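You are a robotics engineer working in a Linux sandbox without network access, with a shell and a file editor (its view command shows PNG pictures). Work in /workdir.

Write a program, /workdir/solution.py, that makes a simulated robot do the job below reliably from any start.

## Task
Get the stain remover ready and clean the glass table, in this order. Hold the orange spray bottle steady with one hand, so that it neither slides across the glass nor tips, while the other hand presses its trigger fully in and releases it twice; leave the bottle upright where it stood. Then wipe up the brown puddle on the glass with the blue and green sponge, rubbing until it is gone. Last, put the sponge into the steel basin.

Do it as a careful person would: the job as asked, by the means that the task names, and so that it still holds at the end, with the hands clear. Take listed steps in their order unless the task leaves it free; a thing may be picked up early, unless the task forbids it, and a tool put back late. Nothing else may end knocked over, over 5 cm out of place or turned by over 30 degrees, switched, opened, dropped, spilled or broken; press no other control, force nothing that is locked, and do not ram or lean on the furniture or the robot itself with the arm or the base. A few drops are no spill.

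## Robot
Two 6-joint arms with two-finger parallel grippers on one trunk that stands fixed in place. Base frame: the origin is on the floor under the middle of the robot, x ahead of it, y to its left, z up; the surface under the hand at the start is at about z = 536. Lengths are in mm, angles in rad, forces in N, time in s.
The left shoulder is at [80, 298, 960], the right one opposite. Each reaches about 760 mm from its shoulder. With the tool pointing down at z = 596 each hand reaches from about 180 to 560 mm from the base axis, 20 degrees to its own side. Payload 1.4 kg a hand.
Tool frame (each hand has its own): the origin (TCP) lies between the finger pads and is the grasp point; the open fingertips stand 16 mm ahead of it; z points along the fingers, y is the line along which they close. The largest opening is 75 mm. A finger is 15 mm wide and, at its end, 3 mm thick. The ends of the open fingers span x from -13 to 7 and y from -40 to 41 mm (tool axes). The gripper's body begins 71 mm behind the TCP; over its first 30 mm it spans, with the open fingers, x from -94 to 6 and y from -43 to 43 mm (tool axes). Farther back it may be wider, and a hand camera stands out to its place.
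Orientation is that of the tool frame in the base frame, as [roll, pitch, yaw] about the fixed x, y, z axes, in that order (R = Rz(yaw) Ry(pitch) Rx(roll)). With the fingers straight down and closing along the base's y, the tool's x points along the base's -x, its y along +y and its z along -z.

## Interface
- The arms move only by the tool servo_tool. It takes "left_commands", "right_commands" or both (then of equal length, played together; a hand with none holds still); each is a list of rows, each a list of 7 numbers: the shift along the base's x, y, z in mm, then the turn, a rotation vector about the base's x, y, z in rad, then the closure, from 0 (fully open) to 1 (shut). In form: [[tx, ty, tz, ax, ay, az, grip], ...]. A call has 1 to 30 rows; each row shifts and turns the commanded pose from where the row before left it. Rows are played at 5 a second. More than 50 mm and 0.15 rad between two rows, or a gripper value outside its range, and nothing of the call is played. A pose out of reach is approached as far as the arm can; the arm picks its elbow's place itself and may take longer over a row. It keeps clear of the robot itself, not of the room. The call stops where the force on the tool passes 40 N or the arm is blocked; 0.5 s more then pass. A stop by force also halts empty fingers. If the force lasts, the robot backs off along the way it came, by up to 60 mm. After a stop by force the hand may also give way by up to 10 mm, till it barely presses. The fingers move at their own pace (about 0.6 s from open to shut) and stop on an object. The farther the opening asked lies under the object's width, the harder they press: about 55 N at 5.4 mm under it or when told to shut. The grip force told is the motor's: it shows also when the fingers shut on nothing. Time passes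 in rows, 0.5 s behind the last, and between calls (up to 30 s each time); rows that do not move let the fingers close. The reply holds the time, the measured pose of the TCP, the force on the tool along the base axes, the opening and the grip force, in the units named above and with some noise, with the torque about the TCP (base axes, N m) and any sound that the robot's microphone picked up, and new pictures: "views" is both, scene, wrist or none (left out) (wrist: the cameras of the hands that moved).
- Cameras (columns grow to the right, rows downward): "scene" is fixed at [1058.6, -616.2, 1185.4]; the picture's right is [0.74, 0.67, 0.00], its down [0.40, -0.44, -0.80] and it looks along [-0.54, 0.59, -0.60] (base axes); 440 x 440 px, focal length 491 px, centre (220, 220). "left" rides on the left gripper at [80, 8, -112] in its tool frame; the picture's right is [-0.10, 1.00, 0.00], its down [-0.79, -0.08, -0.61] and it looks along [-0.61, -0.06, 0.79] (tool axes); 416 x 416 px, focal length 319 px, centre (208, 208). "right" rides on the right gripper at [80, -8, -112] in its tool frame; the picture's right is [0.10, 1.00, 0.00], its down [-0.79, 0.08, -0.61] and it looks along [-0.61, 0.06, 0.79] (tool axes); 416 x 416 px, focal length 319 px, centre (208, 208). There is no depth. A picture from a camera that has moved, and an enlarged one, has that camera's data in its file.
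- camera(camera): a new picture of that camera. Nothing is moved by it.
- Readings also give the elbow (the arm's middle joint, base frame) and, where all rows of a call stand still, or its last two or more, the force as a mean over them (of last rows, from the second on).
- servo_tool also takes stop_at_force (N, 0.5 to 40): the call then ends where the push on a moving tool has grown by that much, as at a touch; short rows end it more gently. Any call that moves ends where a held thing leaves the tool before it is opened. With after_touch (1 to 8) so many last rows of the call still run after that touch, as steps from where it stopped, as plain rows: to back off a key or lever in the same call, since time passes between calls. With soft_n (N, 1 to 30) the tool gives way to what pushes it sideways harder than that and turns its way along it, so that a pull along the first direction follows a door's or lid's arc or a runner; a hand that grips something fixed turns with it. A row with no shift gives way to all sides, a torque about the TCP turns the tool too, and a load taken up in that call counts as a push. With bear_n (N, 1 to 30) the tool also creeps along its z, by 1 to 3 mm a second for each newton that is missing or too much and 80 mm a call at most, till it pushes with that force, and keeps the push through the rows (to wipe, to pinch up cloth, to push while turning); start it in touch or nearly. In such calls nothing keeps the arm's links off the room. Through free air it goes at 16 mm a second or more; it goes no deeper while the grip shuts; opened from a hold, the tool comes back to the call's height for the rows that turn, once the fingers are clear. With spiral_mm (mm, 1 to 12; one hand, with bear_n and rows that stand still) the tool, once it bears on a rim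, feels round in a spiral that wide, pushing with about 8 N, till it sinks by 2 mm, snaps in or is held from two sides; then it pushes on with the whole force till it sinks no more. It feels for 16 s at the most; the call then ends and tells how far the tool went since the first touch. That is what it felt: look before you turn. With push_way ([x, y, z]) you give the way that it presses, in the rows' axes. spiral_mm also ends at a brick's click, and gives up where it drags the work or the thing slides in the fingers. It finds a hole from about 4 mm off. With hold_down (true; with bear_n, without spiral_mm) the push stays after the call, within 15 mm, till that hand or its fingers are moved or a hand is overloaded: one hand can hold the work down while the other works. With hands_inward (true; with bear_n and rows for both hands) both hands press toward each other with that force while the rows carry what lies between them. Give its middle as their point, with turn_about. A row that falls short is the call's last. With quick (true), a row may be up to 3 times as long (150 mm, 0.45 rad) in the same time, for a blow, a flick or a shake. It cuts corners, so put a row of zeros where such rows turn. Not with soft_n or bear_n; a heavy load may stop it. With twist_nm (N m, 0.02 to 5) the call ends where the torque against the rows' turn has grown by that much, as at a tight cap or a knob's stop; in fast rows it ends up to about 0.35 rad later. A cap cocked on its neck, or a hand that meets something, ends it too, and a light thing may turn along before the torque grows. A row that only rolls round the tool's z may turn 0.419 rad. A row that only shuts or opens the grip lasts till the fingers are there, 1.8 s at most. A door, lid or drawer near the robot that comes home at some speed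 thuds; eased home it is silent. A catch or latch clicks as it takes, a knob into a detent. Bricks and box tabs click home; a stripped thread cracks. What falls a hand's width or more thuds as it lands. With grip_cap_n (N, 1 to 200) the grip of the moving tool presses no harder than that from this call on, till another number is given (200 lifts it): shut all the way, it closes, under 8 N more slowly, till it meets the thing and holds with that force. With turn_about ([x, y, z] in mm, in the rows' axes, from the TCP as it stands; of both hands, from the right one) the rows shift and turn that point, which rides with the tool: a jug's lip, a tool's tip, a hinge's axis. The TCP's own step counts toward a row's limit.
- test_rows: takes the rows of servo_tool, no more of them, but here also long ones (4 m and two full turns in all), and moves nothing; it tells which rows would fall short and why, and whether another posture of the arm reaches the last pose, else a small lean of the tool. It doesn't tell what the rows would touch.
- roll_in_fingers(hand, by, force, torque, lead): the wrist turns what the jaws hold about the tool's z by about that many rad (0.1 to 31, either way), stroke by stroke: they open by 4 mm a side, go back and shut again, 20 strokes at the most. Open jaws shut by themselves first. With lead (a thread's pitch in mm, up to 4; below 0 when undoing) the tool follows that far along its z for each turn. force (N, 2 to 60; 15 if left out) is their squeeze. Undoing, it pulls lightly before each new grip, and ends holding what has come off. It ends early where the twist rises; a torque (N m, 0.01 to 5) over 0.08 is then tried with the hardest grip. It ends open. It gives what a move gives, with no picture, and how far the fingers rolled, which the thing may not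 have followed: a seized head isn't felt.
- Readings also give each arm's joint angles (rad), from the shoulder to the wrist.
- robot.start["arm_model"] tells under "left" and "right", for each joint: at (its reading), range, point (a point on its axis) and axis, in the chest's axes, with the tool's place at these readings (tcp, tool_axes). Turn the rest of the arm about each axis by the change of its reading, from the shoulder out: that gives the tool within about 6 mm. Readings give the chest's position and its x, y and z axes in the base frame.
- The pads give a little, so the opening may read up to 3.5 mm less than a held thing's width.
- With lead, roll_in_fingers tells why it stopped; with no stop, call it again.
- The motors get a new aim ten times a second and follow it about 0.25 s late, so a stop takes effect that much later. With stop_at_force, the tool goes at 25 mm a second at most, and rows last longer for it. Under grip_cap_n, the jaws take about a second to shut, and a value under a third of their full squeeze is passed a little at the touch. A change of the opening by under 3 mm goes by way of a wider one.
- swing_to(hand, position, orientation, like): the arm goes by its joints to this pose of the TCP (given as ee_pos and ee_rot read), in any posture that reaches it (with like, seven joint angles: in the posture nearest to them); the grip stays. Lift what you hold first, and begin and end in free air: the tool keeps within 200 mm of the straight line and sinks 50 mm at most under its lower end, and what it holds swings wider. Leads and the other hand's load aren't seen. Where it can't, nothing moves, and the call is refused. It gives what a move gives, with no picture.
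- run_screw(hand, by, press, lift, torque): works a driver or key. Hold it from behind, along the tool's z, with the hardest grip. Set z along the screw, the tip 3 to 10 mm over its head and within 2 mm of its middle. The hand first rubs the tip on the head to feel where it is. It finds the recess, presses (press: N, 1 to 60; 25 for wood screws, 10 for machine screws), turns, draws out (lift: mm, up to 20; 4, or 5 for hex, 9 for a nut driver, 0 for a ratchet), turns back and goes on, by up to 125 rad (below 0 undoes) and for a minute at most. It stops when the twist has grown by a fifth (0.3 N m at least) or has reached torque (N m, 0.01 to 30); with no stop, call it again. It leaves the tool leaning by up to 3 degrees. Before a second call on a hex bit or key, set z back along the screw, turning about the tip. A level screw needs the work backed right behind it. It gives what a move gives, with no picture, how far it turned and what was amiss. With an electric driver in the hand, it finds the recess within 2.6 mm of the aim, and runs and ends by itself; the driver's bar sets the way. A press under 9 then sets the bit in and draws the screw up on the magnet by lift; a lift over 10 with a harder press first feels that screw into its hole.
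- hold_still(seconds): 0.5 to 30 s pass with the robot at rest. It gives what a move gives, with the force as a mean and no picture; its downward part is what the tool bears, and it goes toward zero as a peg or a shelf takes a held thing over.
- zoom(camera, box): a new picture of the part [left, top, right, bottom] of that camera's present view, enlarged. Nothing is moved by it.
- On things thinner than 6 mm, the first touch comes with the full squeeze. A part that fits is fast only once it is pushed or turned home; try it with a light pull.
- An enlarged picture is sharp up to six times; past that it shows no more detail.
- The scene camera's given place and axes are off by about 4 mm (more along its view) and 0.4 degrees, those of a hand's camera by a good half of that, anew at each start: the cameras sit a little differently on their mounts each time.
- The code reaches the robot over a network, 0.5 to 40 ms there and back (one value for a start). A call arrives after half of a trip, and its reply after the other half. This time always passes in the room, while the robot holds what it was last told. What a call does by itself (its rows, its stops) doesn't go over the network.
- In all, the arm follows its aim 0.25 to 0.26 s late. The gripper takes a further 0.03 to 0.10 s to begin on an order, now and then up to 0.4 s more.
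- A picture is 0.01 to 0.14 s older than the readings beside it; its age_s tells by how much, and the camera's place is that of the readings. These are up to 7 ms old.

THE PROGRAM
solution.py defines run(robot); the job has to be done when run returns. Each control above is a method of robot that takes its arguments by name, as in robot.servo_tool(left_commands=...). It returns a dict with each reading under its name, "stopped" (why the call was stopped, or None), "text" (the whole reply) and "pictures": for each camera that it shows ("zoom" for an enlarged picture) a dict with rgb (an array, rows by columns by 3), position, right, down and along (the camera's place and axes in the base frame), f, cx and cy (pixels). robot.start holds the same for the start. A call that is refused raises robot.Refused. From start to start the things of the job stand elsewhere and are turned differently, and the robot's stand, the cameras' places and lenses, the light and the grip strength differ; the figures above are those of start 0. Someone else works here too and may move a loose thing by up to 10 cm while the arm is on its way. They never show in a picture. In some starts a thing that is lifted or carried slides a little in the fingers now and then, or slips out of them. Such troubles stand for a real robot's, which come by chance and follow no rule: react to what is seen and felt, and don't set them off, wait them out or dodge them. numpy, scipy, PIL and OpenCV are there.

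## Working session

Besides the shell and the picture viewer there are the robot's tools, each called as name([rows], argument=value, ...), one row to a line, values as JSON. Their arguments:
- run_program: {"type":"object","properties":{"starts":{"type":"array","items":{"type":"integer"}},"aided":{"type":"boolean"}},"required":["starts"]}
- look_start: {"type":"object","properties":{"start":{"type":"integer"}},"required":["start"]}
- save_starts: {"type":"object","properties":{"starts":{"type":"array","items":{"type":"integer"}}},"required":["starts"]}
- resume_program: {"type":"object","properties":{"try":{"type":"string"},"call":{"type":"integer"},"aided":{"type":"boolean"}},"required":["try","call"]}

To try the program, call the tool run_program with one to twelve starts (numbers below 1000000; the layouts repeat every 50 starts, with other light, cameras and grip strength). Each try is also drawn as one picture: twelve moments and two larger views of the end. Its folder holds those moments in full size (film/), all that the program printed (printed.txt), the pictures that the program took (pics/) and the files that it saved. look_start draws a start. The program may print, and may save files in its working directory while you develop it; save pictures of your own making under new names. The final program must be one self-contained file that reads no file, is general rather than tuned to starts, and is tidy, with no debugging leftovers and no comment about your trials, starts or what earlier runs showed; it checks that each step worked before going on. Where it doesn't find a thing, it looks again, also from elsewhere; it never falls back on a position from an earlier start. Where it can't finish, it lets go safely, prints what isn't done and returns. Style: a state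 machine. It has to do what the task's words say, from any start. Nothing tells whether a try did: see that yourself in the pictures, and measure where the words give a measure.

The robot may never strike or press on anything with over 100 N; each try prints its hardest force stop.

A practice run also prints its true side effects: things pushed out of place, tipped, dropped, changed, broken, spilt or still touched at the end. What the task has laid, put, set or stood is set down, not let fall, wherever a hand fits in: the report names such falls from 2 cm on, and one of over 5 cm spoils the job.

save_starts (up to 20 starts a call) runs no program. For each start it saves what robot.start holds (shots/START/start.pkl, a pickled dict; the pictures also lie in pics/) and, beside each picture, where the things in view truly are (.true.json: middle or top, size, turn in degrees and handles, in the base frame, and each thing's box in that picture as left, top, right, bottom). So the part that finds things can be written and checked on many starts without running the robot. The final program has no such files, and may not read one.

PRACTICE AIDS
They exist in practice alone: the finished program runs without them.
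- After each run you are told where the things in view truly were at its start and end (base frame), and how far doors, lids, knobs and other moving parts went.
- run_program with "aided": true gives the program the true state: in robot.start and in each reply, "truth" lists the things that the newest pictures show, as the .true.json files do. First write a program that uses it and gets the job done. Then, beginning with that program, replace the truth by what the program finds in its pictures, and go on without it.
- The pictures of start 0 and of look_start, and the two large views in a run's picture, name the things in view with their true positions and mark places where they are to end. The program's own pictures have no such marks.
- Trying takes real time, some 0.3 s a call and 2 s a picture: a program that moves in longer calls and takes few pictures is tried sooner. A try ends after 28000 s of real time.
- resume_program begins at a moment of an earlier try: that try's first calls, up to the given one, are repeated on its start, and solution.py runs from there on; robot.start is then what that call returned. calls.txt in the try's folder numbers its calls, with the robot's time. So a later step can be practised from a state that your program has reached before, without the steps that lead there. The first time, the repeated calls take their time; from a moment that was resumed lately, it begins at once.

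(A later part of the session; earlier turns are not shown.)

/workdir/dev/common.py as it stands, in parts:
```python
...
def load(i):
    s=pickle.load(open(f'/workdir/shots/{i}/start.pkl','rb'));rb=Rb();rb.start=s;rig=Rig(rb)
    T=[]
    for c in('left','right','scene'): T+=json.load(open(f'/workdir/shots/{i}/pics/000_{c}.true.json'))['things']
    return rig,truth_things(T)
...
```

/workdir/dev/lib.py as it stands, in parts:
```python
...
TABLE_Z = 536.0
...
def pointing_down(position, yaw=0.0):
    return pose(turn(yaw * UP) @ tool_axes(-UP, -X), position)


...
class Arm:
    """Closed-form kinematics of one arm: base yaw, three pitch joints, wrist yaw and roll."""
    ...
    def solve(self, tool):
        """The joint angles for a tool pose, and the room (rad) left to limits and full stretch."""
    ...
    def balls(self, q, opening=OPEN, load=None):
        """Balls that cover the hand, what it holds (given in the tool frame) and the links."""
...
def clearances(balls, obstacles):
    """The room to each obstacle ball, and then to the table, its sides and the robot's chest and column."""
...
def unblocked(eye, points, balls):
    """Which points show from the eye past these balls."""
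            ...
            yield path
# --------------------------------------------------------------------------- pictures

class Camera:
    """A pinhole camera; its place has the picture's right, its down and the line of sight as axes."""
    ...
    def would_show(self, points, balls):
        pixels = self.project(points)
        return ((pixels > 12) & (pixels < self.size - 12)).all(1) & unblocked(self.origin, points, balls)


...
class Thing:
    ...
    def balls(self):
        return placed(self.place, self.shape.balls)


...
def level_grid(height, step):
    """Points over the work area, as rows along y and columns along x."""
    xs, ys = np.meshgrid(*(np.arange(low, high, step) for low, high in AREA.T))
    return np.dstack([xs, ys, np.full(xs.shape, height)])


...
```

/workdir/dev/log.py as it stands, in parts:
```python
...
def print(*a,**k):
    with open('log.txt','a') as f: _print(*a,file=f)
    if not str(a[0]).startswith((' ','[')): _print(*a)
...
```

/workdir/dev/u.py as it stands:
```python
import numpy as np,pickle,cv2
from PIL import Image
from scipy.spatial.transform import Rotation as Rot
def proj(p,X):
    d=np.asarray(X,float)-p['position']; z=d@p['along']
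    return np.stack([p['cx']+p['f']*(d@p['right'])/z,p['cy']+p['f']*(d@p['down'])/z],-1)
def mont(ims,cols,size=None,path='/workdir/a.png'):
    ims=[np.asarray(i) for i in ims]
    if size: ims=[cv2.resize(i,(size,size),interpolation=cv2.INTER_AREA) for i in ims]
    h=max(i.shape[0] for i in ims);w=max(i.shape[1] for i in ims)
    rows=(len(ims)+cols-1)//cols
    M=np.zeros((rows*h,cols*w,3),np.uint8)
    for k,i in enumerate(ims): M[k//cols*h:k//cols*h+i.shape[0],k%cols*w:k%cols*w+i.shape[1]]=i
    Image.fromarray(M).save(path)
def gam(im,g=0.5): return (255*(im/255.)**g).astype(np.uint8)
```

```bash
cd /workdir; for s in 26 11; do echo "=== $s"; grep -v "see \|fit \|rim \|left the tool" runs/039_start$s/log.txt | cut -c1-200 | sed 's/  */ /g'; done
```

```text
=== 26
[0] t=0 survey
 bottle [461.2 160.6] err[-8.5 4.1] 1d basin [ 626. -220.] err[-3. 6.] 0d sponge [434. 362.] err[-9. 5.] 1d B[475.0, 150.0, 648.0] 129.0 0
[11] t=4 aim
[17] t=29 take_hold
 home left [ 4.1 0. 214.5] z [0.17, 0.0, -0.98] room0.82 gap75
 miss [-0.1 -0.4 0.2] [-0.3 0.1 -0.1]
 bottle [461.2 160.6] err[-8.5 4.1] 1d basin [ 626. -220.] err[-3. 6.] 0d sponge [434. 362.] err[-9. 5.] 1d B[475.0, 150.0, 648.0] 129.0 0 holder left 23.9 53.0
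[34] t=46 reach_trigger
 home right [ 16.1 -2.1 149.8] z [-0.24, 0.96, -0.14] (-1, 8, 14, -0) m 5.6 room0.16 gap22
 miss [-0.7 0.2 1.2] [ 0.3 -0.6 -0.1]
 B[475.0, 150.0, 648.0] 129.0 0
[46] t=53 pump
 trigger 52.6 42.2 63.1 51.4 20.0 [475.0, 149.0, 648.0]
 trigger 74.8 0.0 63.1 51.4 -0.0 [474.0, 150.0, 648.0]
 B[474.0, 150.0, 648.0] 128.0 0
[56] t=61 pump
 trigger 52.3 40.9 63.1 51.4 20.0 [474.0, 148.0, 648.0]
 trigger 74.7 0.0 63.1 51.4 -0.0 [474.0, 150.0, 648.0]
 B[474.0, 150.0, 648.0] 128.0 0
[61] t=67 release
 bottle [461.2 160.6] err[-7.6 4. ] 2d basin [ 626. -220.] err[-3. 6.] 0d sponge [434. 362.] err[-9. 5.] 1d B[474.0, 150.0, 648.0] 128.0 0
[73] t=85 find_puddle
 lookout for 5106 points
 stains 6048 [367.1 122.9 536. ]
[80] t=94 pick
 home left [-4. 0. 21.] z [0.0, 0.0, -1.0] room0.60 gap550
 miss [-0.5 0.4 -0.5] [-0.1 -0. 0.2]
 left 38.6 8.8 shift[-8.1 3.2 -3.2] twist[ 1.5 -5.5 2.2]
[98] t=116 wipe
 wipe plan 1512 covered 0.999 rows 88
 wipe err base[ 5.1 -5.3 2.6] own[6.3 3.2 3.4] yaw-2 dist 60 handgap 35 B[474.0, 150.0, 648.0] 128.0 F[-5.6, 3.6, 8.6]
 wipe err base[ 8.1 -6.5 3.7] own[8.5 6.4 3.1] yaw0 dist 75 handgap 64 B[474.0, 150.0, 648.0] 128.0 F[3.6, 1.4, 1.8]
 wipe err base[ 4.9 -6.2 2.9] own[7.1 2.7 3.6] yaw-2 dist 58 handgap 33 B[474.0, 150.0, 648.0] 128.0 F[-8.4, 3.3, 9.6]
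 wipe err base[ 7.7 -6.4 3. ] own[8.2 5.9 2.6] yaw1 dist 78 handgap 66 B[474.0, 150.0, 648.0] 128.0 F[4.7, 0.9, -1.1]
 wipe err base[ 4. -8.1 2.6] own[8.8 1.5 3.1] yaw-2 dist 47 handgap 30 B[474.0, 150.0, 648.0] 128.0 F[-8.3, 4.5, 9.8]
 wipe err base[ 7.1 -6.7 2.6] own[8.3 5.2 2.2] yaw1 dist 81 handgap 73 B[474.0, 150.0, 648.0] 128.0 F[4.4, -0.8, -0.1]
 wipe err base[ 3.6 -8.6 2.5] own[9.2 1. 2.8] yaw-2 dist 41 handgap 29 B[474.0, 150.0, 648.0] 128.0 F[-1.2, -1.4, 5.1]
 wipe err base[ 6.5 -6.8 2.5] own[8.3 4.6 2. ] yaw0 dist 86 handgap 83 B[474.0, 150.0, 648.0] 128.0 F[4.7, -1.2, 0.2]
 B[474.0, 150.0, 648.0] 128.0 0 left 37.8 9.0 shift[-8.1 3.2 -3.2] twist[ 1.5 -5.5 2.2]
[132] t=161 hand_over
 held sponge: believed [400.8 -11.5 595.2] true [406.0, -22.0, 593.0]
 set down at [400. -10. 552.] tip 0 gap 118
 bottle [460.5 159.9] err[-8.4 3.4] 1d basin [ 626. -220.] err[-3. 6.] 0d sponge [401.8 -17.8] err[-4.2 4.2] 1d
[144] t=194 inspect
 lookout for 1043 points
 stains 964 [401.3 125.4 536. ]
[150] t=200 pick
 home left [-4. 0. 21.] z [0.0, 0.0, -1.0] room0.36 gap261
 miss [-1.5 -1.2 -0.8] [-0.1 -0.1 0.7]
 left 37.6 9.3 shift[-3.1 -2.1 -0.7] twist[-0.1 -4. 2.4]
[173] t=226 wipe
 wipe plan 241 covered 1.0 rows 42
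 wipe err base[ 0.8 -0.4 1.6] own[0.3 0.8 1.7] yaw-2 dist 31 handgap 17 B[474.0, 150.0, 648.0] 128.0 F[0.3, 0.1, 2.1]
 wipe err base[1.8 1.7 1.6] own[-1.8 1.7 1.6] yaw-2 dist 28 handgap 17 B[474.0, 150.0, 648.0] 128.0 F[-4.7, 5.8, 8.9]
 wipe err base[ 0.8 -1.3 1.9] own[1.2 0.7 2.1] yaw-2 dist 27 handgap 23 B[474.0, 150.0, 648.0] 128.0 F[-1.2, 1.0, 5.9]
 wipe err base[2. 0.9 1.4] own[-0.9 2. 1.3] yaw1 dist 34 handgap 34 B[474.0, 150.0, 648.0] 128.0 F[4.2, 0.9, 1.4]
 B[474.0, 150.0, 648.0] 128.0 0 left 37.4 9.3 shift[-3.1 -2.1 -0.7] twist[-0.1 -4. 2.4]
[190] t=251 hand_over
 held sponge: believed [399.1 -10.6 596.8] true [401.0, -15.0, 594.0]
 set down at [400. -10. 552.] tip 0 gap 117
 bottle [460.9 160. ] err[-7.9 3.5] 1d basin [ 626. -218.] err[-3. 8.] 0d sponge [398.3 -12.6] err[-4.7 4.4] 1d
[203] t=285 inspect
 lookout for 1034 points
 stains 736 [404.4 115. 536. ]
[209] t=294 pick
 home left [-4. 0. 21.] z [0.0, 0.0, -1.0] room0.42 gap265
 miss [-0.8 0.5 -0.9] [ 0.2 -0.3 0.1]
 left 37.3 9.0 shift[-3.4 -2.9 -0.5] twist[ 0. -4.1 2.5]
[226] t=316 wipe
 wipe plan 184 covered 1.0 rows 24
 wipe err base[ 0.2 -3.8 1.9] own[ 3.7 -0.8 1.9] yaw-2 dist 37 handgap 21 B[474.0, 150.0, 648.0] 128.0 F[-3.2, 1.1, 9.7]
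 wipe err base[ 0.3 -2.6 2.1] own[ 2.5 -0.6 2.3] yaw-2 dist 36 handgap 21 B[474.0, 150.0, 648.0] 128.0 F[-5.0, 1.4, 13.5]
 wipe err base[ 1.5 -0.6 1.8] own[0.8 1.2 1.8] yaw-2 dist 39 handgap 28 B[474.0, 150.0, 648.0] 128.0 F[3.1, 0.2, 4.7]
 B[474.0, 150.0, 648.0] 128.0 0 left 38.5 8.9 shift[-3.4 -2.9 -0.5] twist[ 0. -4.1 2.5]
[244] t=340 hand_over
 held sponge: believed [402.9 -9.8 592.9] true [406.0, -12.0, 588.0]
 set down at [400. -10. 552.] tip 0 gap 117
 bottle [460.9 160. ] err[-7.9 3.4] 1d basin [ 626. -218.] err[-3. 8.] 0d sponge [402.4 -10.8] err[-4.6 4.2] 1d
[257] t=374 inspect
 lookout for 1035 points
 stains 504 [400.3 120.9 536. ]
[263] t=382 pick
 home left [-4. 0. 21.] z [0.0, 0.0, -1.0] room0.39 gap266
 miss [-0.7 0.4 -0.2] [ 0.1 -0.2 -0.1]
 left 37.5 8.8 shift[-2.9 -2.5 -0.1] twist[ 0. -4. 2.6]
[277] t=401 wipe
 wipe plan 126 covered 1.0 rows 24
 wipe err base[-0.3 -3.5 0.4] own[ 3.3 -1.2 0.3] yaw-3 dist 37 handgap 20 B[474.0, 150.0, 648.0] 128.0 F[1.4, -1.7, 4.8]
 wipe err base[-0.4 -3.6 1.1] own[ 3.3 -1.5 1.2] yaw-2 dist 36 handgap 18 B[474.0, 150.0, 648.0] 128.0 F[-7.2, 0.5, 10.9]
 wipe err base[ 1.4 -1. 0.5] own[1.4 1.1 0.6] yaw-2 dist 38 handgap 25 B[474.0, 150.0, 648.0] 128.0 F[1.2, -0.6, 3.8]
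 B[474.0, 150.0, 648.0] 128.0 0 left 37.7 8.9 shift[-2.9 -2.5 -0.1] twist[ 0. -4. 2.6]
[292] t=422 hand_over
 held sponge: believed [400.7 -8.8 595.5] true [403.0, -11.0, 590.0]
 set down at [400. -10. 552.] tip 0 gap 117
 bottle [461. 160.] err[-7.9 3.5] 1d basin [ 626. -218.] err[-3. 8.] 0d sponge [400. -9.8] err[-4. 4.2] 1d
[305] t=454 inspect
 lookout for 1034 points
 lookout for 102 points
 stains 252 [405.2 115. 536. ]
[316] t=466 pick
 home left [-4. 0. 21.] z [0.0, 0.0, -1.0] room0.42 gap267
 miss [-0.4 1.3 0.7] [-0.1 -0.1 -0.2]
 left 37.6 9.4 shift[-2.7 -2.7 -0.4] twist[-0. -4.2 2.6]
[349] t=501 wipe
 wipe plan 63 covered 1.0 rows 24
 wipe err base[-0.6 -3.5 3.1] own[ 3.2 -1.6 3. ] yaw-2 dist 31 handgap 18 B[474.0, 150.0, 648.0] 128.0 F[-3.6, 0.8, 7.6]
 wipe err base[-0.1 -3.3 3.9] own[ 3.1 -1.1 3.9] yaw-3 dist 30 handgap 17 B[474.0, 150.0, 648.0] 128.0 F[-3.7, -1.0, 9.7]
 wipe err base[ 1.1 -2. 4. ] own[2.3 0.5 4. ] yaw-2 dist 32 handgap 22 B[474.0, 150.0, 648.0] 128.0 F[4.1, -2.3, 2.0]
 B[474.0, 150.0, 648.0] 128.0 0 left 38.5 9.4 shift[-2.7 -2.7 -0.4] twist[-0. -4.2 2.6]
[366] t=526 hand_over
 held sponge: believed [401.1 -10.1 594.7] true [404.0, -12.0, 593.0]
 set down at [400. -10. 552.] tip 0 gap 117
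 bottle [461. 160.] err[-7.9 3.5] 1d basin [ 626. -218.] err[-3. 8.] 0d sponge [401. -11.5] err[-4. 3.5] 1d
[379] t=568 inspect
 lookout for 1033 points
 stains 104 [408. 113. 536.]
[385] t=577 pick
 home right [-4.8 0. 22. ] z [0.17, 0.0, -0.98] room0.64 gap264
 miss [ 0. 0. -0.7] [-0.2 0.3 -0.1]
 right 37.4 9.3 shift[ 1.3 -9.9 -3.6] twist[-3.2 0. 2.3]
[403] t=601 stow
 held sponge: believed [ 610.4 -222. 676.7] true [608.0, -211.0, 671.0]
 set down at [ 610. -220.3 566.4] tip 15 gap 28
 bottle [460.5 159.9] err[-8.4 3.3] 1d basin [ 626. -218.] err[-3. 8.] 0d sponge [ 614.1 -219.7] err[ 4.1 -8.7] 2d
[416] t=619 verify
 bottle [460.5 159.9] err[-8.4 3.3] 1d basin [ 626. -220.] err[-3. 6.] 0d sponge [ 614.1 -219.7] err[ 4.1 -8.7] 2d B[474.0, 150.0, 648.0] 128.0 0
Not done: the puddle is not gone.
=== 11
[0] t=0 survey
 lookout for 80 points
 bottle [500.8 52.9] err[ 4.4 20.5] -2d basin [ 516. -324.] err[-9. 3.] 0d sponge [396.9 307. ] err[-7.1 11. ] 0d B[489.0, 36.0, 648.0] -26.0 0
[17] t=14 aim
[23] t=41 take_hold
 home right [ 21.3 0. 213.6] z [-0.87, -0.0, -0.5] room0.42 gap39
 miss [ 1.2 0.1 -1.3] [-0.2 -0.1 1.2]
 bottle [500.8 52.9] err[ 4.4 21.5] -2d basin [ 516. -324.] err[-9. 3.] 0d sponge [396.9 307. ] err[-7.1 11. ] 0d B[489.0, 35.0, 648.0] -26.0 0 holder right 23.8 48.4
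[34] t=57 reach_trigger
 home left [ 15. 3. 166.3] z [-0.22, 0.89, -0.41] (+1, 24, 14, 10) m 7.5 room0.30 gap19
 ! text 45 servo_tool left hand out of reach, approached as far as the arm can: row 3 (row 3: the arm would meet the other arm; short by 6.0 mm and 0.0 rad)
 ! text 46 servo_tool left hand out of reach, approached as far as the arm can: row 1 (row 1: the arm would meet the other arm; short by 10.0 mm and 0.017 rad)
 ! text 47 servo_tool left hand out of reach, approached as far as the arm can: row 1 (row 1: the arm would meet the other arm; short by 10.0 mm and 0.017 rad)
 ! text 48 servo_tool left hand out of reach, approached as far as the arm can: row 1 (row 1: the arm would meet the other arm; short by 10.0 mm and 0.017 rad)
 ! text 49 servo_tool left hand out of reach, approached as far as the arm can: row 1 (row 1: the arm would meet the other arm; short by 10.0 mm and 0.017 rad)
 ! text 50 servo_tool left hand out of reach, approached as far as the arm can: row 1 (row 1: the arm would meet the other arm; short by 6.0 mm and 0.0 rad)
 ! text 51 servo_tool left hand out of reach, approached as far as the arm can: row 1 (row 1: the arm would meet the other arm; short by 5.0 mm and 0.0 rad)
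 ! text 53 servo_tool left hand out of reach, approached as far as the arm can: row 1 (row 1: the arm would meet the other arm; short by 11.0 mm and 0.017 rad)
 ! text 54 servo_tool left hand out of reach, approached as far as the arm can: row 1 (row 1: the arm would meet the other arm; short by 8.0 mm and 0.017 rad)
 ! text 55 servo_tool left hand out of reach, approached as far as the arm can: row 1 (row 1: the arm would meet the other arm; short by 9.0 mm and 0.017 rad)
 ! text 56 servo_tool left hand out of reach, approached as far as the arm can: row 1 (row 1: the arm would meet the other arm; short by 9.0 mm and 0.017 rad)
 ! text 57 servo_tool left hand out of reach, approached as far as the arm can: row 1 (row 1: the arm would meet the other arm; short by 9.0 mm and 0.017 rad)
 ! text 58 servo_tool left hand out of reach, approached as far as the arm can: row 1 (row 1: the arm would meet the other arm; short by 9.0 mm and 0.017 rad)
 ! text 59 servo_tool left hand out of reach, approached as far as the arm can: row 1 (row 1: the arm would meet the other arm; short by 8.0 mm and 0.017 rad)
 ! text 61 servo_tool left hand out of reach, approached as far as the arm can: row 1 (row 1: the arm would meet the other arm; short by 9.0 mm and 0.017 rad)
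 ! text 62 servo_tool left hand out of reach, approached as far as the arm can: row 1 (row 1: the arm would meet the other arm; short by 7.0 mm and 0.017 rad)
 ! text 63 servo_tool left hand out of reach, approached as far as the arm can: row 1 (row 1: the arm would meet the other arm; short by 8.0 mm and 0.017 rad)
 ! text 64 servo_tool left hand out of reach, approached as far as the arm can: row 1 (row 1: the arm would meet the other arm; short by 8.0 mm and 0.017 rad)
 ! text 65 servo_tool left hand out of reach, approached as far as the arm can: row 1 (row 1: the arm would meet the other arm; short by 7.0 mm and 0.017 rad)
 ! text 66 servo_tool left hand out of reach, approached as far as the arm can: row 1 (row 1: the arm would meet the other arm; short by 8.0 mm and 0.017 rad)
 ! text 67 servo_tool left hand out of reach, approached as far as the arm can: row 1 (row 1: the arm would meet the other arm; short by 8.0 mm and 0.017 rad)
 ! text 69 servo_tool left hand out of reach, approached as far as the arm can: row 1 (row 1: the arm would meet the other arm; short by 9.0 mm and 0.017 rad)
 ! text 70 servo_tool left hand out of reach, approached as far as the arm can: row 1 (row 1: the arm would meet the other arm; short by 7.0 mm and 0.017 rad)
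 ! text 71 servo_tool left hand out of reach, approached as far as the arm can: row 1 (row 1: the arm would meet the other arm; short by 7.0 mm and 0.017 rad)
 ! text 72 servo_tool left hand out of reach, approached as far as the arm can: row 1 (row 1: the arm would meet the other arm; short by 8.0 mm and 0.017 rad)
 ! text 73 servo_tool left hand out of reach, approached as far as the arm can: row 1 (row 1: the arm would meet the other arm; short by 8.0 mm and 0.017 rad)
 ! text 74 servo_tool left hand out of reach, approached as far as the arm can: row 1 (row 1: the arm would meet the other arm; short by 8.0 mm and 0.017 rad)
 ! text 75 servo_tool left hand out of reach, approached as far as the arm can: row 1 (row 1: the arm would meet the other arm; short by 7.0 mm and 0.017 rad)
 ! text 77 servo_tool left hand out of reach, approached as far as the arm can: row 1 (row 1: the arm would meet the other arm; short by 7.0 mm and 0.017 rad)
 ! text 78 servo_tool left hand out of reach, approached as far as the arm can: row 1 (row 1: the arm would meet the other arm; short by 7.0 mm and 0.017 rad)
 ! text 79 servo_tool left hand out of reach, approached as far as the arm can: row 1 (row 1: the arm would meet the other arm; short by 8.0 mm and 0.017 rad)
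 ! text 80 servo_tool left hand out of reach, approached as far as the arm can: row 1 (row 1: the arm would meet the other arm; short by 6.0 mm and 0.017 rad)
 ! text 81 servo_tool left hand out of reach, approached as far as the arm can: row 1 (row 1: the arm would meet the other arm; short by 6.0 mm and 0.017 rad)
 ! text 82 servo_tool left hand out of reach, approached as far as the arm can: row 1 (row 1: the arm would meet the other arm; short by 6.0 mm and 0.017 rad)
 ! text 83 servo_tool left hand out of reach, approached as far as the arm can: row 1 (row 1: the arm would meet the other arm; short by 7.0 mm and 0.017 rad)
 ! text 85 servo_tool left hand out of reach, approached as far as the arm can: row 1 (row 1: the arm would meet the other arm; short by 8.0 mm and 0.017 rad)
 ! text 86 servo_tool left hand out of reach, approached as far as the arm can: row 1 (row 1: the arm would meet the other arm; short by 7.0 mm and 0.017 rad)
 ! text 87 servo_tool left hand out of reach, approached as far as the arm can: row 1 (row 1: the arm would meet the other arm; short by 7.0 mm and 0.017 rad)
 ! text 88 servo_tool left hand out of reach, approached as far as the arm can: row 1 (row 1: the arm would meet the other arm; short by 7.0 mm and 0.017 rad)
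 ! text 89 servo_tool left hand out of reach, approached as far as the arm can: row 1 (row 1: the arm would meet the other arm; short by 6.0 mm and 0.017 rad)
 ! text 90 servo_tool left hand out of reach, approached as far as the arm can: row 1 (row 1: the arm would meet the other arm; short by 6.0 mm and 0.017 rad)
 ! text 91 servo_tool left hand out of reach, approached as far as the arm can: row 1 (row 1: the arm would meet the other arm; short by 6.0 mm and 0.017 rad)
 B[489.0, 35.0, 648.0] -26.0 0
Setback while reaching for the trigger: the left hand stays 4 mm off its grasp
 ! text 99 test_rows right hand would fall short: row 2, 3 (row 2: the arm would meet the other arm; short by 15.0 mm and 0.0 rad; another posture of the arm reaches the last pose)
 ! text 100 test_rows right hand would fall short: row 2, 3 (row 2: the arm would meet the other arm; short by 15.0 mm and 0.0 rad; another posture of the arm reaches the last pose)
 ! text 101 test_rows right hand would fall short: row 2, 3, 4, 5, 6 (row 2: the arm would meet the other arm; short by 15.0 mm and 0.0 rad; another posture of the arm reaches the last pose)
 ! text 102 test_rows right hand would fall short: row 2, 3, 4, 5, 6 (row 2: the arm would meet the other arm; short by 15.0 mm and 0.0 rad; another posture of the arm reaches the last pose)
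 ! text 103 test_rows right hand would fall short: row 2, 3, 4, 5, 6, 7 (row 2: the arm would meet the other arm; short by 10.0 mm and 0.0 rad; another posture of the arm reaches the last pose)
[107] t=115 survey
 lookout for 81 points
 bottle [501.9 50.8] err[ 5.5 19.5] -2d basin [ 516. -324.] err[-9. 3.] 0d sponge [396.9 307. ] err[-7.1 11. ] 0d B[489.0, 35.0, 648.0] -26.0 0
[120] t=123 aim
[126] t=137 take_hold
 home left [ 18.7 0. 215.8] z [-0.34, -0.0, -0.94] room0.85 gap51
 miss [ 2. -0.4 0.2] [-0. -0.1 -0.1]
 bottle [501.9 50.8] err[ 5.5 19.5] -2d basin [ 516. -324.] err[-9. 3.] 0d sponge [396.9 307. ] err[-7.1 11. ] 0d B[489.0, 35.0, 648.0] -26.0 0 holder left 23.8 49.2
[139] t=151 reach_trigger
 home right [ 15.4 6. 148.7] z [-0.12, -0.97, -0.21] (-1, 12, 7, 0) m 4.7 room0.03 gap17
 miss [ 1.4 0.1 -0.3] [-1.3 1.3 0.3]
 B[489.0, 35.0, 648.0] -26.0 0
[156] t=162 pump
 trigger 50.1 40.7 61.9 51.5 20.0 [488.0, 35.0, 649.0]
 trigger 75.2 0.1 61.9 51.5 -0.0 [490.0, 34.0, 648.0]
 B[490.0, 34.0, 648.0] -25.0 0
[166] t=170 pump
 trigger 51.1 40.4 61.9 51.5 20.0 [489.0, 34.0, 648.0]
 trigger 75.0 0.2 61.9 51.5 -0.0 [490.0, 33.0, 648.0]
 B[490.0, 33.0, 648.0] -25.0 0
[171] t=175 release
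 bottle [501.9 50.8] err[ 3.4 21.3] -3d basin [ 516. -324.] err[-9. 3.] 0d sponge [396.9 307. ] err[-7.1 11. ] 0d B[491.0, 33.0, 648.0] -25.0 0
[183] t=194 find_puddle
 lookout for 3597 points
 stains 7868 [372.6 133.4 536. ]
[190] t=200 pick
 home left [ 4. 0. 21.] z [0.0, 0.0, -1.0] room0.77 gap497
 miss [-0.7 -0.2 -0.5] [-0.1 0.3 -0. ]
 left 38.7 8.8 shift[-7.9 11.9 -3.8] twist[-1.7 -0.1 3. ]
[204] t=221 wipe
 wipe plan 1967 covered 1.0 rows 104
 wipe err base[10.6 -7.7 3.2] own[ 1.3 12.7 4.5] yaw1 dist 65 handgap 70 B[491.0, 33.0, 648.0] -25.0 F[-3.6, 2.1, 6.6]
 wipe err base[ 12.1 -11.8 0.6] own[ 4.3 16.3 -0.6] yaw-1 dist 79 handgap 98 B[491.0, 33.0, 648.0] -25.0 F[3.4, -2.0, -1.0]
 wipe err base[12. -6.4 4.4] own[-0.6 13.2 5.7] yaw2 dist 106 handgap 101 B[491.0, 33.0, 648.0] -25.0 F[-3.3, 5.8, 8.8]
 wipe err base[11.2 -8.8 1.9] own[ 2. 14.1 1.9] yaw1 dist 54 handgap 59 B[491.0, 33.0, 648.0] -25.0 F[0.4, -0.1, 2.9]
 wipe err base[13.1 -6.9 2.1] own[-0.5 14.8 2. ] yaw1 dist 117 handgap 114 B[491.0, 33.0, 648.0] -25.0 F[-1.4, 1.7, 9.0]
 wipe err base[10. -9.7 3.4] own[ 3.3 13.1 4.8] yaw1 dist 69 handgap 58 B[491.0, 33.0, 648.0] -25.0 F[-6.0, 2.1, 8.2]
 wipe err base[ 13.3 -10.4 0.7] own[ 2.6 16.7 -0.5] yaw-1 dist 106 handgap 109 B[491.0, 33.0, 648.0] -25.0 F[2.5, -1.4, -1.7]
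 wipe err base[10.6 -9.3 3.8] own[ 2.7 13.3 5.3] yaw1 dist 98 handgap 82 B[491.0, 33.0, 648.0] -25.0 F[-4.8, 1.8, 7.6]
 wipe err base[13.5 -5.7 2. ] own[-1.7 14.6 1.8] yaw1 dist 82 handgap 76 B[491.0, 33.0, 648.0] -25.0 F[3.7, 2.3, 0.6]
 wipe err base[14.3 -8.7 -0.1] own[ 0.5 16.7 -1.5] yaw-1 dist 116 handgap 117 B[491.0, 33.0, 648.0] -25.0 F[2.2, -1.7, -2.0]
 B[491.0, 33.0, 648.0] -25.0 0 left 38.3 8.4 shift[-7.9 11.9 -3.8] twist[-1.7 -0.1 3. ]
[234] t=263 hand_over
 held sponge: believed [350.4 -9.5 596.5] true [363.0, -16.0, 593.0]
 set down at [350. -10. 552.] tip 0 gap 159
 bottle [501.9 50.8] err[ 4.3 22.2] -4d basin [ 516. -324.] err[-9. 3.] 0d sponge [357.9 -9. ] err[-7.1 8. ] 0d
[248] t=298 inspect
 lookout for 910 points
 stains 0 
[254] t=308 pick
 home right [-4.8 0. 22. ] z [0.17, 0.0, -0.98] room0.72 gap263
 ! call 271 stopped in row 1 (right hand): the arm was blocked (forearm on something outside); the commanded pose is now the measured one
 left 74.5 0.0 shift[0. 0. 0.] twist[0. 0. 0.]
Setback while picking up the sponge: the right arm stopped in row 1 (right hand): the arm was blocked (forearm on something outside); the commanded pose is now the measured one
[276] t=338 survey
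 lookout for 88 points
 ! text 282 servo_tool left hand out of reach, approached as far as the arm can: row 11 (row 11: the arm would meet the robot's body; short by 4.0 mm and 0.017 rad)
 bottle [480.9 60.9] err[-16.2 32.2] -1d basin [ 518. -324.] err[-7. 3.] 0d sponge [357.9 -8.9] err[-7.1 8.1] 0d B[490.0, 33.0, 648.0] -31.0 0
[291] t=348 pick
 home right [-6. 0. 22.4] z [0.5, 0.0, -0.87] room0.81 gap278
 miss [ 0.9 -0. -0.7] [-0. 0.4 -0.1]
 right 38.1 7.7 shift[ 0.8 -9.4 -14.8] twist[-2.9 2.1 -0.5]
[308] t=376 stow
 held sponge: believed [ 519. -324. 674.7] true [519.0, -313.0, 679.0]
 set down at [ 522.1 -324.2 566.4] tip 15 gap 34
 bottle [491. 38.7] err[-6.1 9.9] 0d basin [ 518. -324.] err[-7. 3.] 0d sponge [ 518. -324.] err[ -2. -11.] -2d
[321] t=394 verify
 bottle [491. 38.7] err[-6.1 9.9] 0d basin [ 518. -324.] err[-7. 3.] 0d sponge [ 518. -324.] err[ -2. -11.] -2d B[490.0, 33.0, 648.0] -31.0 0
The job is done.
```

```bash
cd /workdir; grep "fit \|rim \|^\[" runs/039_start11/log.txt | cut -c1-120 | head -60; ls runs/039_start11/pics | head -12; sed -n '/t=308 pick/,/t=338/p' runs/039_start11/log.txt | cut -c1-250
```

```text
[0] t=0 survey
     [6] fit orange 224 scene [ 223.3 -340.4] 0.47
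     [7] fit orange 224 scene [349.7  86.5] 0.21
     [8] fit orange 224 scene [ 215.4 -299.4] 0.41
     [13] fit orange 224 hand [500.8  52.9] 0.87
     [14] rim [ 516. -324.] 0.67
     [15] rim [ 516. -324.] 0.67
     [17] fit blue-green 32 scene [396.9 307. ] 0.99
     [17] fit blue-green 62 scene [396.  278.8] 0.58
[17] t=14 aim
[23] t=41 take_hold
[34] t=57 reach_trigger
[107] t=115 survey
     [109] fit orange 224 scene [ 223.4 -340.4] 0.48
     [110] fit orange 224 scene [347.1  91.4] 0.21
     [111] fit orange 224 scene [ 215.4 -299.6] 0.40
     [116] fit orange 224 hand [501.9  50.8] 0.85
     [117] rim [ 518. -324.] 0.67
     [118] rim [ 516. -324.] 0.66
     [120] fit blue-green 32 scene [396.9 307. ] 0.99
     [120] fit blue-green 62 scene [396.  278.6] 0.60
[120] t=123 aim
[126] t=137 take_hold
[139] t=151 reach_trigger
[156] t=162 pump
[166] t=170 pump
[171] t=175 release
[183] t=194 find_puddle
[190] t=200 pick
[204] t=221 wipe
     [206] fit orange 224 scene [ 223.4 -340.4] 0.46
     [207] fit orange 224 scene [352.5  84.5] 0.21
     [208] fit orange 224 scene [ 215.2 -299.4] 0.41
     [208] rim [ 518. -324.] 0.67
     [209] rim [ 516. -324.] 0.67
[234] t=263 hand_over
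     [246] fit blue-green 32 scene [747.4 502.7] 0.40
     [246] fit blue-green 62 scene [729.6 490.2] 0.47
     [247] fit blue-green 32 scene [825.8 620. ] 0.38
     [247] fit blue-green 62 scene [811.7 572.5] 0.46
     [248] fit blue-green 32 scene [357.9  -9. ] 0.96
     [248] fit blue-green 62 scene [363.2 -23.3] 0.58
[248] t=298 inspect
[254] t=308 pick
[276] t=338 survey
     [278] fit orange 224 scene [ 223.5 -340.4] 0.47
     [279] fit orange 224 scene [ 217.3 -309. ] 0.43
     [280] fit orange 224 scene [485.8 155. ] 0.16
     [285] fit orange 224 hand [480.9  60.9] 0.76
     [286] rim [ 518. -324.] 0.69
     [287] rim [ 518. -324.] 0.68
     [289] fit blue-green 32 scene [747.  501.9] 0.40
     [289] fit blue-green 62 scene [746.6 517.9] 0.45
     [290] fit blue-green 32 scene [782.1 586.4] 0.44
     [290] fit blue-green 62 scene [762.8 548.7] 0.52
     [291] fit blue-green 32 scene [357.9  -8.9] 0.96
     [291] fit blue-green 62 scene [363.2 -23.3] 0.63
[291] t=348 pick
[308] t=376 stow
     [312] fit orange 224 scene [491.   38.7] 0.79
000_left.json
000_left.png
000_right.json
000_right.png
000_scene.json
000_scene.png
005_scene.json
005_scene.png
006_zoom.json
006_zoom.png
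007_zoom.json
007_zoom.png
[254] t=308 pick
     [257] see right blue-green [0.95, 0.95] c0.90 d[ 5.8 13.5  7.9] r[ 2.1 -1.3  0.6] rel[-49.8  -7.4 131.9] sh[0. 0. 0.] tw[0. 0. 0.]
     home right [-4.8  0.  22. ] z [0.17, 0.0, -0.98]  room0.72 gap263
     [260] see right blue-green [0.96, 0.96] c0.93 d[-2.4  0.4  2.1] r[ 0.4 -0.5  0.1] rel[-11.5  -1.2  68.7] sh[-3.5 -8.9 -5.9] tw[-2.1  1.3 -0.6]
     [268] see right blue-green [0.96] c0.93 d[-2.5 -1.  -1.1] r[-0.1  0.2 -0. ] rel[ 0.3  4.1 62.3] sh[-3.5 -8.9 -5.9] tw[-2.1  1.3 -0.6]
   ! call 271 stopped in row 1 (right hand): the arm was blocked (forearm on something outside); the commanded pose is now the measured one
    left 74.5 0.0 shift[0. 0. 0.] twist[0. 0. 0.]
Setback while picking up the sponge: the right arm stopped in row 1 (right hand): the arm was blocked (forearm on something outside); the commanded pose is now the measured one
[276] t=338 survey
```

View /workdir/runs/039_start11/film.png

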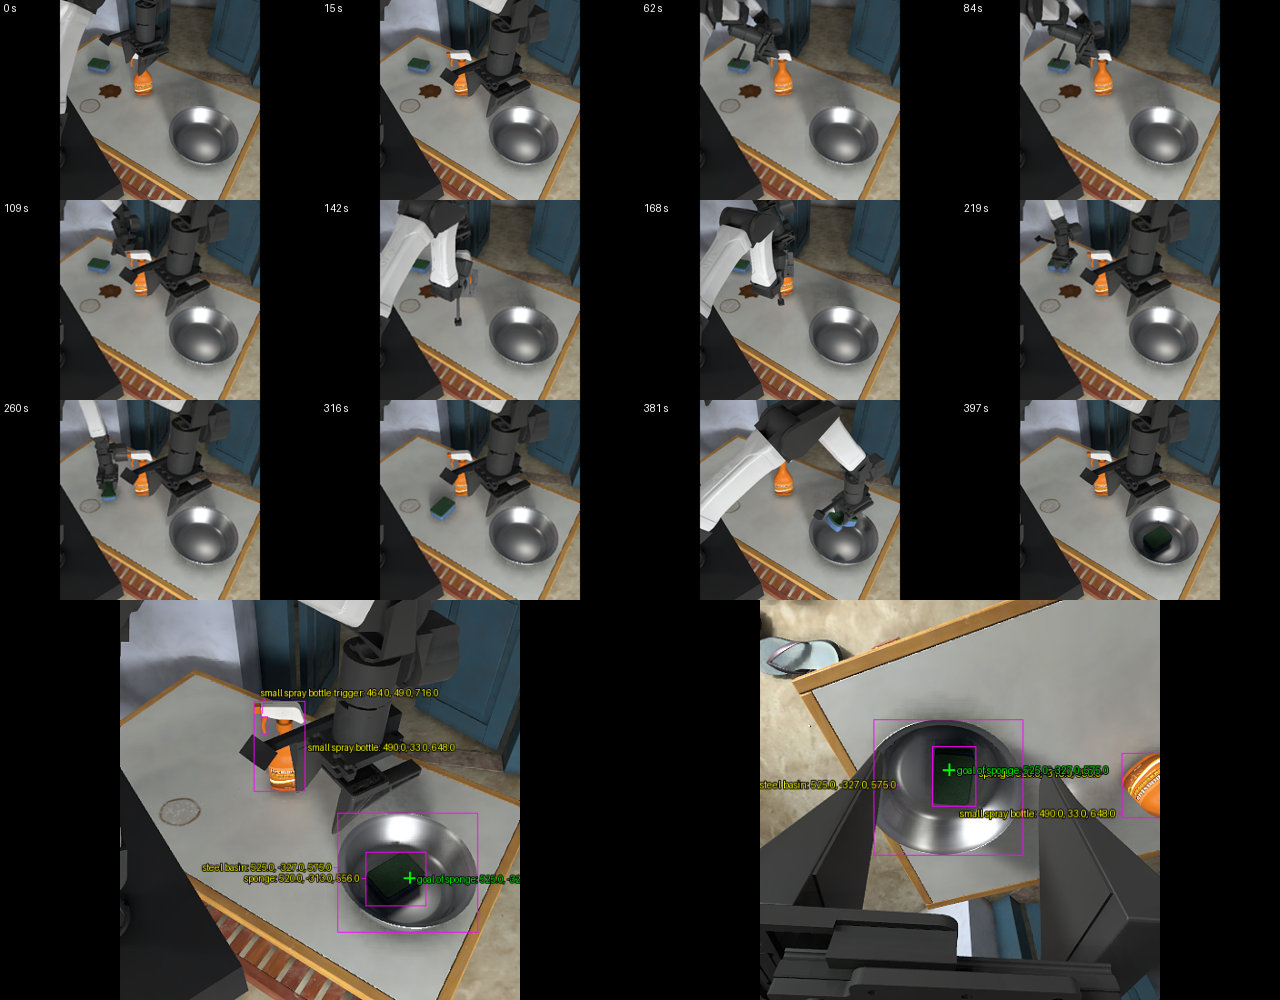

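```bash
cd /workdir/dev; cat ../src/[0-9]* > lib.py; cat common.py; cat > tpark.py <<'E'
from lib import *
import pickle,json
np.set_printoptions(suppress=True,precision=0,linewidth=200)
area=np.vstack([level_grid(TABLE_Z+h,40.).reshape(-1,3) for h in (0,110,220)])
area=area[(area[:,0]>320)&(np.linalg.norm(area[:,:2],axis=1)<780)&(np.abs(area[:,1])<450)&((area[:,2]<TABLE_Z+1)|(np.abs(area[:,1])<220))]
for s in range(30):
    st=pickle.load(open(f'../shots/{s}/start.pkl','rb'));cam=Camera(st['pictures']['scene']);row=f"{s} {cam.origin} inpic{cam.would_show(area,np.zeros((0,4))).mean():.2f}"
    for n in('left','right'):
        arm=Arm(st,n);res=[]
        for x,y,z in itertools.product((330,250),(330,430,230),(900,1000,1080)):
            t=pointing_down((x,y*arm.side,z),np.arctan2(y*arm.side-arm.root[1],x-arm.root[0]));q,room=arm.solve(t)
            b=arm.balls(q)
            if room>0.1 and clearances(b,np.array([[0,0,-1e4,1]])).min()>20: res.append((round(1-unblocked(cam.origin,area,b).mean(),2),(x,y,z)))
        row+=f"  {n} now {res[0]} best {min(res,key=lambda r:r[0])} n{len(res)}"
    print(row.replace('np.float64',''))
E
OMP_NUM_THREADS=1 python3 tpark.py
```

```text
from lib import *
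from u import *
import pickle,json,time
np.set_printoptions(suppress=True,precision=0,linewidth=200)
class Rb: pass
def fakezoom(p,pt,half):
    v=View(p);c=v.project(pt);r=half*v.focal/v.depth(pt);k=220/r
    M=np.array([[k,0,220-k*(c[0]-.5)-.5],[0,k,220-k*(c[1]-.5)-.5]]);q=dict(p);q['rgb']=cv2.warpAffine(p['rgb'],M,(440,440),flags=cv2.INTER_CUBIC)
    q['f']=p['f']*k;q['cx']=220+k*(p['cx']-c[0]);q['cy']=220+k*(p['cy']-c[1]);return q
def truth_things(T):
    T={t['name']:t for t in T};o={}
    if 'small spray bottle' in T:
        b=T['small spray bottle'];B=standing(*b['centre'][:2],np.radians(b['yaw']+180));o['bottle']=Thing(BOTTLE,shifted(B,-8.3*B[:3,0]))
    if 'sponge' in T:
        k=np.array(T['sponge']['corners']);e=max((k[1]-k[0],k[2]-k[1]),key=lambda e:np.linalg.norm(e[:2]));o['sponge']=Thing(SPONGES[0],standing(*T['sponge']['centre'][:2],np.arctan2(e[1],e[0])))
    if 'steel basin' in T: o['basin']=Thing(BASIN,standing(*T['steel basin']['centre'][:2],0))
    return o
def load(i):
    s=pickle.load(open(f'/workdir/shots/{i}/start.pkl','rb'));rb=Rb();rb.start=s;rig=Rig(rb)
    T=[]
    for c in('left','right','scene'): T+=json.load(open(f'/workdir/shots/{i}/pics/000_{c}.true.json'))['things']
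    return rig,truth_things(T)
def pic(path):
    j=json.load(open(path[:-4]+'.json'));j['rgb']=np.array(Image.open(path).convert('RGB'));return j
def draw(rgb,v,shape,places):
    im=gam(np.asarray(rgb),.75).copy()
    for P,c in zip(places,((0,255,255),(255,0,255),(255,255,0))):
        for u in v.project(apply(P,outline(shape,v,P,3)[0])): cv2.circle(im,tuple(np.floor(u).astype(int).tolist()),0,c,-1)
    return im
0 [1059. -616. 1185.] inpic0.99  left now ((0.0), (330, 330, 900)) best ((0.0), (330, 330, 900)) n11  right now ((0.0), (330, 330, 900)) best ((0.0), (330, 330, 900)) n11
1 [ 801.  392. 1338.] inpic0.89  left now ((0.0), (330, 330, 900)) best ((0.0), (330, 330, 900)) n12  right now ((0.0), (330, 330, 900)) best ((0.0), (330, 330, 900)) n12
2 [ 835. -728. 1638.] inpic0.99  left now ((0.0), (330, 330, 900)) best ((0.0), (330, 330, 900)) n11  right now ((0.0), (330, 330, 900)) best ((0.0), (330, 330, 900)) n11
3 [ 987.  460. 1169.] inpic0.95  left now ((0.0), (330, 330, 900)) best ((0.0), (330, 330, 900)) n12  right now ((0.0), (330, 330, 900)) best ((0.0), (330, 330, 900)) n12
4 [ 664. -601. 1368.] inpic0.97  left now ((0.0), (330, 330, 900)) best ((0.0), (330, 330, 900)) n11  right now ((0.0), (330, 330, 900)) best ((0.0), (330, 330, 900)) n11
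5 [1321.  576. 1480.] inpic0.98  left now ((0.0), (330, 330, 900)) best ((0.0), (330, 330, 900)) n12  right now ((0.0), (330, 330, 900)) best ((0.0), (330, 330, 900)) n12
6 [1079. -284. 1462.] inpic1.00  left now ((0.0), (330, 330, 900)) best ((0.0), (330, 330, 900)) n12  right now ((0.0), (330, 330, 900)) best ((0.0), (330, 330, 900)) n12
7 [1255. -200. 1198.] inpic0.98  left now ((0.0), (330, 330, 900)) best ((0.0), (330, 330, 900)) n11  right now ((0.0), (330, 330, 900)) best ((0.0), (330, 330, 900)) n11
8 [1044. -771. 1513.] inpic0.98  left now ((0.0), (330, 330, 900)) best ((0.0), (330, 330, 900)) n11  right now ((0.0), (330, 330, 900)) best ((0.0), (330, 330, 900)) n11
9 [ 955. -519. 1721.] inpic0.97  left now ((0.0), (330, 330, 900)) best ((0.0), (330, 330, 900)) n12  right now ((0.0), (330, 330, 900)) best ((0.0), (330, 330, 900)) n12
10 [1063. -483. 1234.] inpic1.00  left now ((0.0), (330, 330, 900)) best ((0.0), (330, 330, 900)) n12  right now ((0.0), (330, 330, 900)) best ((0.0), (330, 330, 900)) n12
11 [ 105. -644. 1330.] inpic1.00  left now ((0.0), (330, 330, 900)) best ((0.0), (330, 330, 900)) n12  right now ((0.36), (330, 330, 900)) best ((0.07), (330, 230, 1000)) n12
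12 [1108. -557. 1173.] inpic1.00  left now ((0.0), (330, 330, 900)) best ((0.0), (330, 330, 900)) n11  right now ((0.0), (330, 330, 900)) best ((0.0), (330, 330, 900)) n11
13 [1314.   52. 1229.] inpic1.00  left now ((0.0), (330, 330, 900)) best ((0.0), (330, 330, 900)) n12  right now ((0.0), (330, 330, 900)) best ((0.0), (330, 330, 900)) n12
14 [ 886.  552. 1234.] inpic0.98  left now ((0.0), (330, 330, 900)) best ((0.0), (330, 330, 900)) n11  right now ((0.0), (330, 330, 900)) best ((0.0), (330, 330, 900)) n11
15 [1031. -149. 1398.] inpic0.99  left now ((0.0), (330, 330, 900)) best ((0.0), (330, 330, 900)) n12  right now ((0.0), (330, 330, 900)) best ((0.0), (330, 330, 900)) n12
16 [1446. -389. 1446.] inpic1.00  left now ((0.0), (330, 330, 900)) best ((0.0), (330, 330, 900)) n11  right now ((0.0), (330, 330, 900)) best ((0.0), (330, 330, 900)) n11
17 [ 1145. -1030.  1795.] inpic1.00  left now ((0.0), (330, 330, 900)) best ((0.0), (330, 330, 900)) n12  right now ((0.0), (330, 330, 900)) best ((0.0), (330, 330, 900)) n12
18 [1119. -227. 1220.] inpic0.89  left now ((0.0), (330, 330, 900)) best ((0.0), (330, 330, 900)) n11  right now ((0.0), (330, 330, 900)) best ((0.0), (330, 330, 900)) n11
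19 [1288. -111. 1287.] inpic0.99  left now ((0.0), (330, 330, 900)) best ((0.0), (330, 330, 900)) n11  right now ((0.0), (330, 330, 900)) best ((0.0), (330, 330, 900)) n11
20 [1112. -387. 1285.] inpic1.00  left now ((0.0), (330, 330, 900)) best ((0.0), (330, 330, 900)) n11  right now ((0.0), (330, 330, 900)) best ((0.0), (330, 330, 900)) n11
21 [1118.  187. 1368.] inpic0.97  left now ((0.0), (330, 330, 900)) best ((0.0), (330, 330, 900)) n12  right now ((0.0), (330, 330, 900)) best ((0.0), (330, 330, 900)) n12
22 [ 643. -737. 1199.] inpic0.93  left now ((0.0), (330, 330, 900)) best ((0.0), (330, 330, 900)) n11  right now ((0.0), (330, 330, 900)) best ((0.0), (330, 330, 900)) n11
23 [1094.  330. 1237.] inpic1.00  left now ((0.0), (330, 330, 900)) best ((0.0), (330, 330, 900)) n11  right now ((0.0), (330, 330, 900)) best ((0.0), (330, 330, 900)) n11
24 [1159.  303. 1185.] inpic0.95  left now ((0.0), (330, 330, 900)) best ((0.0), (330, 330, 900)) n11  right now ((0.0), (330, 330, 900)) best ((0.0), (330, 330, 900)) n11
25 [ 903.  454. 1271.] inpic0.96  left now ((0.0), (330, 330, 900)) best ((0.0), (330, 330, 900)) n11  right now ((0.0), (330, 330, 900)) best ((0.0), (330, 330, 900)) n11
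26 [1239.   19. 1258.] inpic0.99  left now ((0.0), (330, 330, 900)) best ((0.0), (330, 330, 900)) n11  right now ((0.0), (330, 330, 900)) best ((0.0), (330, 330, 900)) n11
27 [1434.  346. 1370.] inpic0.97  left now ((0.0), (330, 330, 900)) best ((0.0), (330, 330, 900)) n12  right now ((0.0), (330, 330, 900)) best ((0.0), (330, 330, 900)) n12
28 [1276.  769. 1914.] inpic1.00  left now ((0.0), (330, 330, 900)) best ((0.0), (330, 330, 900)) n11  right now ((0.0), (330, 330, 900)) best ((0.0), (330, 330, 900)) n11
29 [ 855.  517. 1146.] inpic0.92  left now ((0.0), (330, 330, 900)) best ((0.0), (330, 330, 900)) n11  right now ((0.0), (330, 330, 900)) best ((0.0), (330, 330, 900)) n11
```

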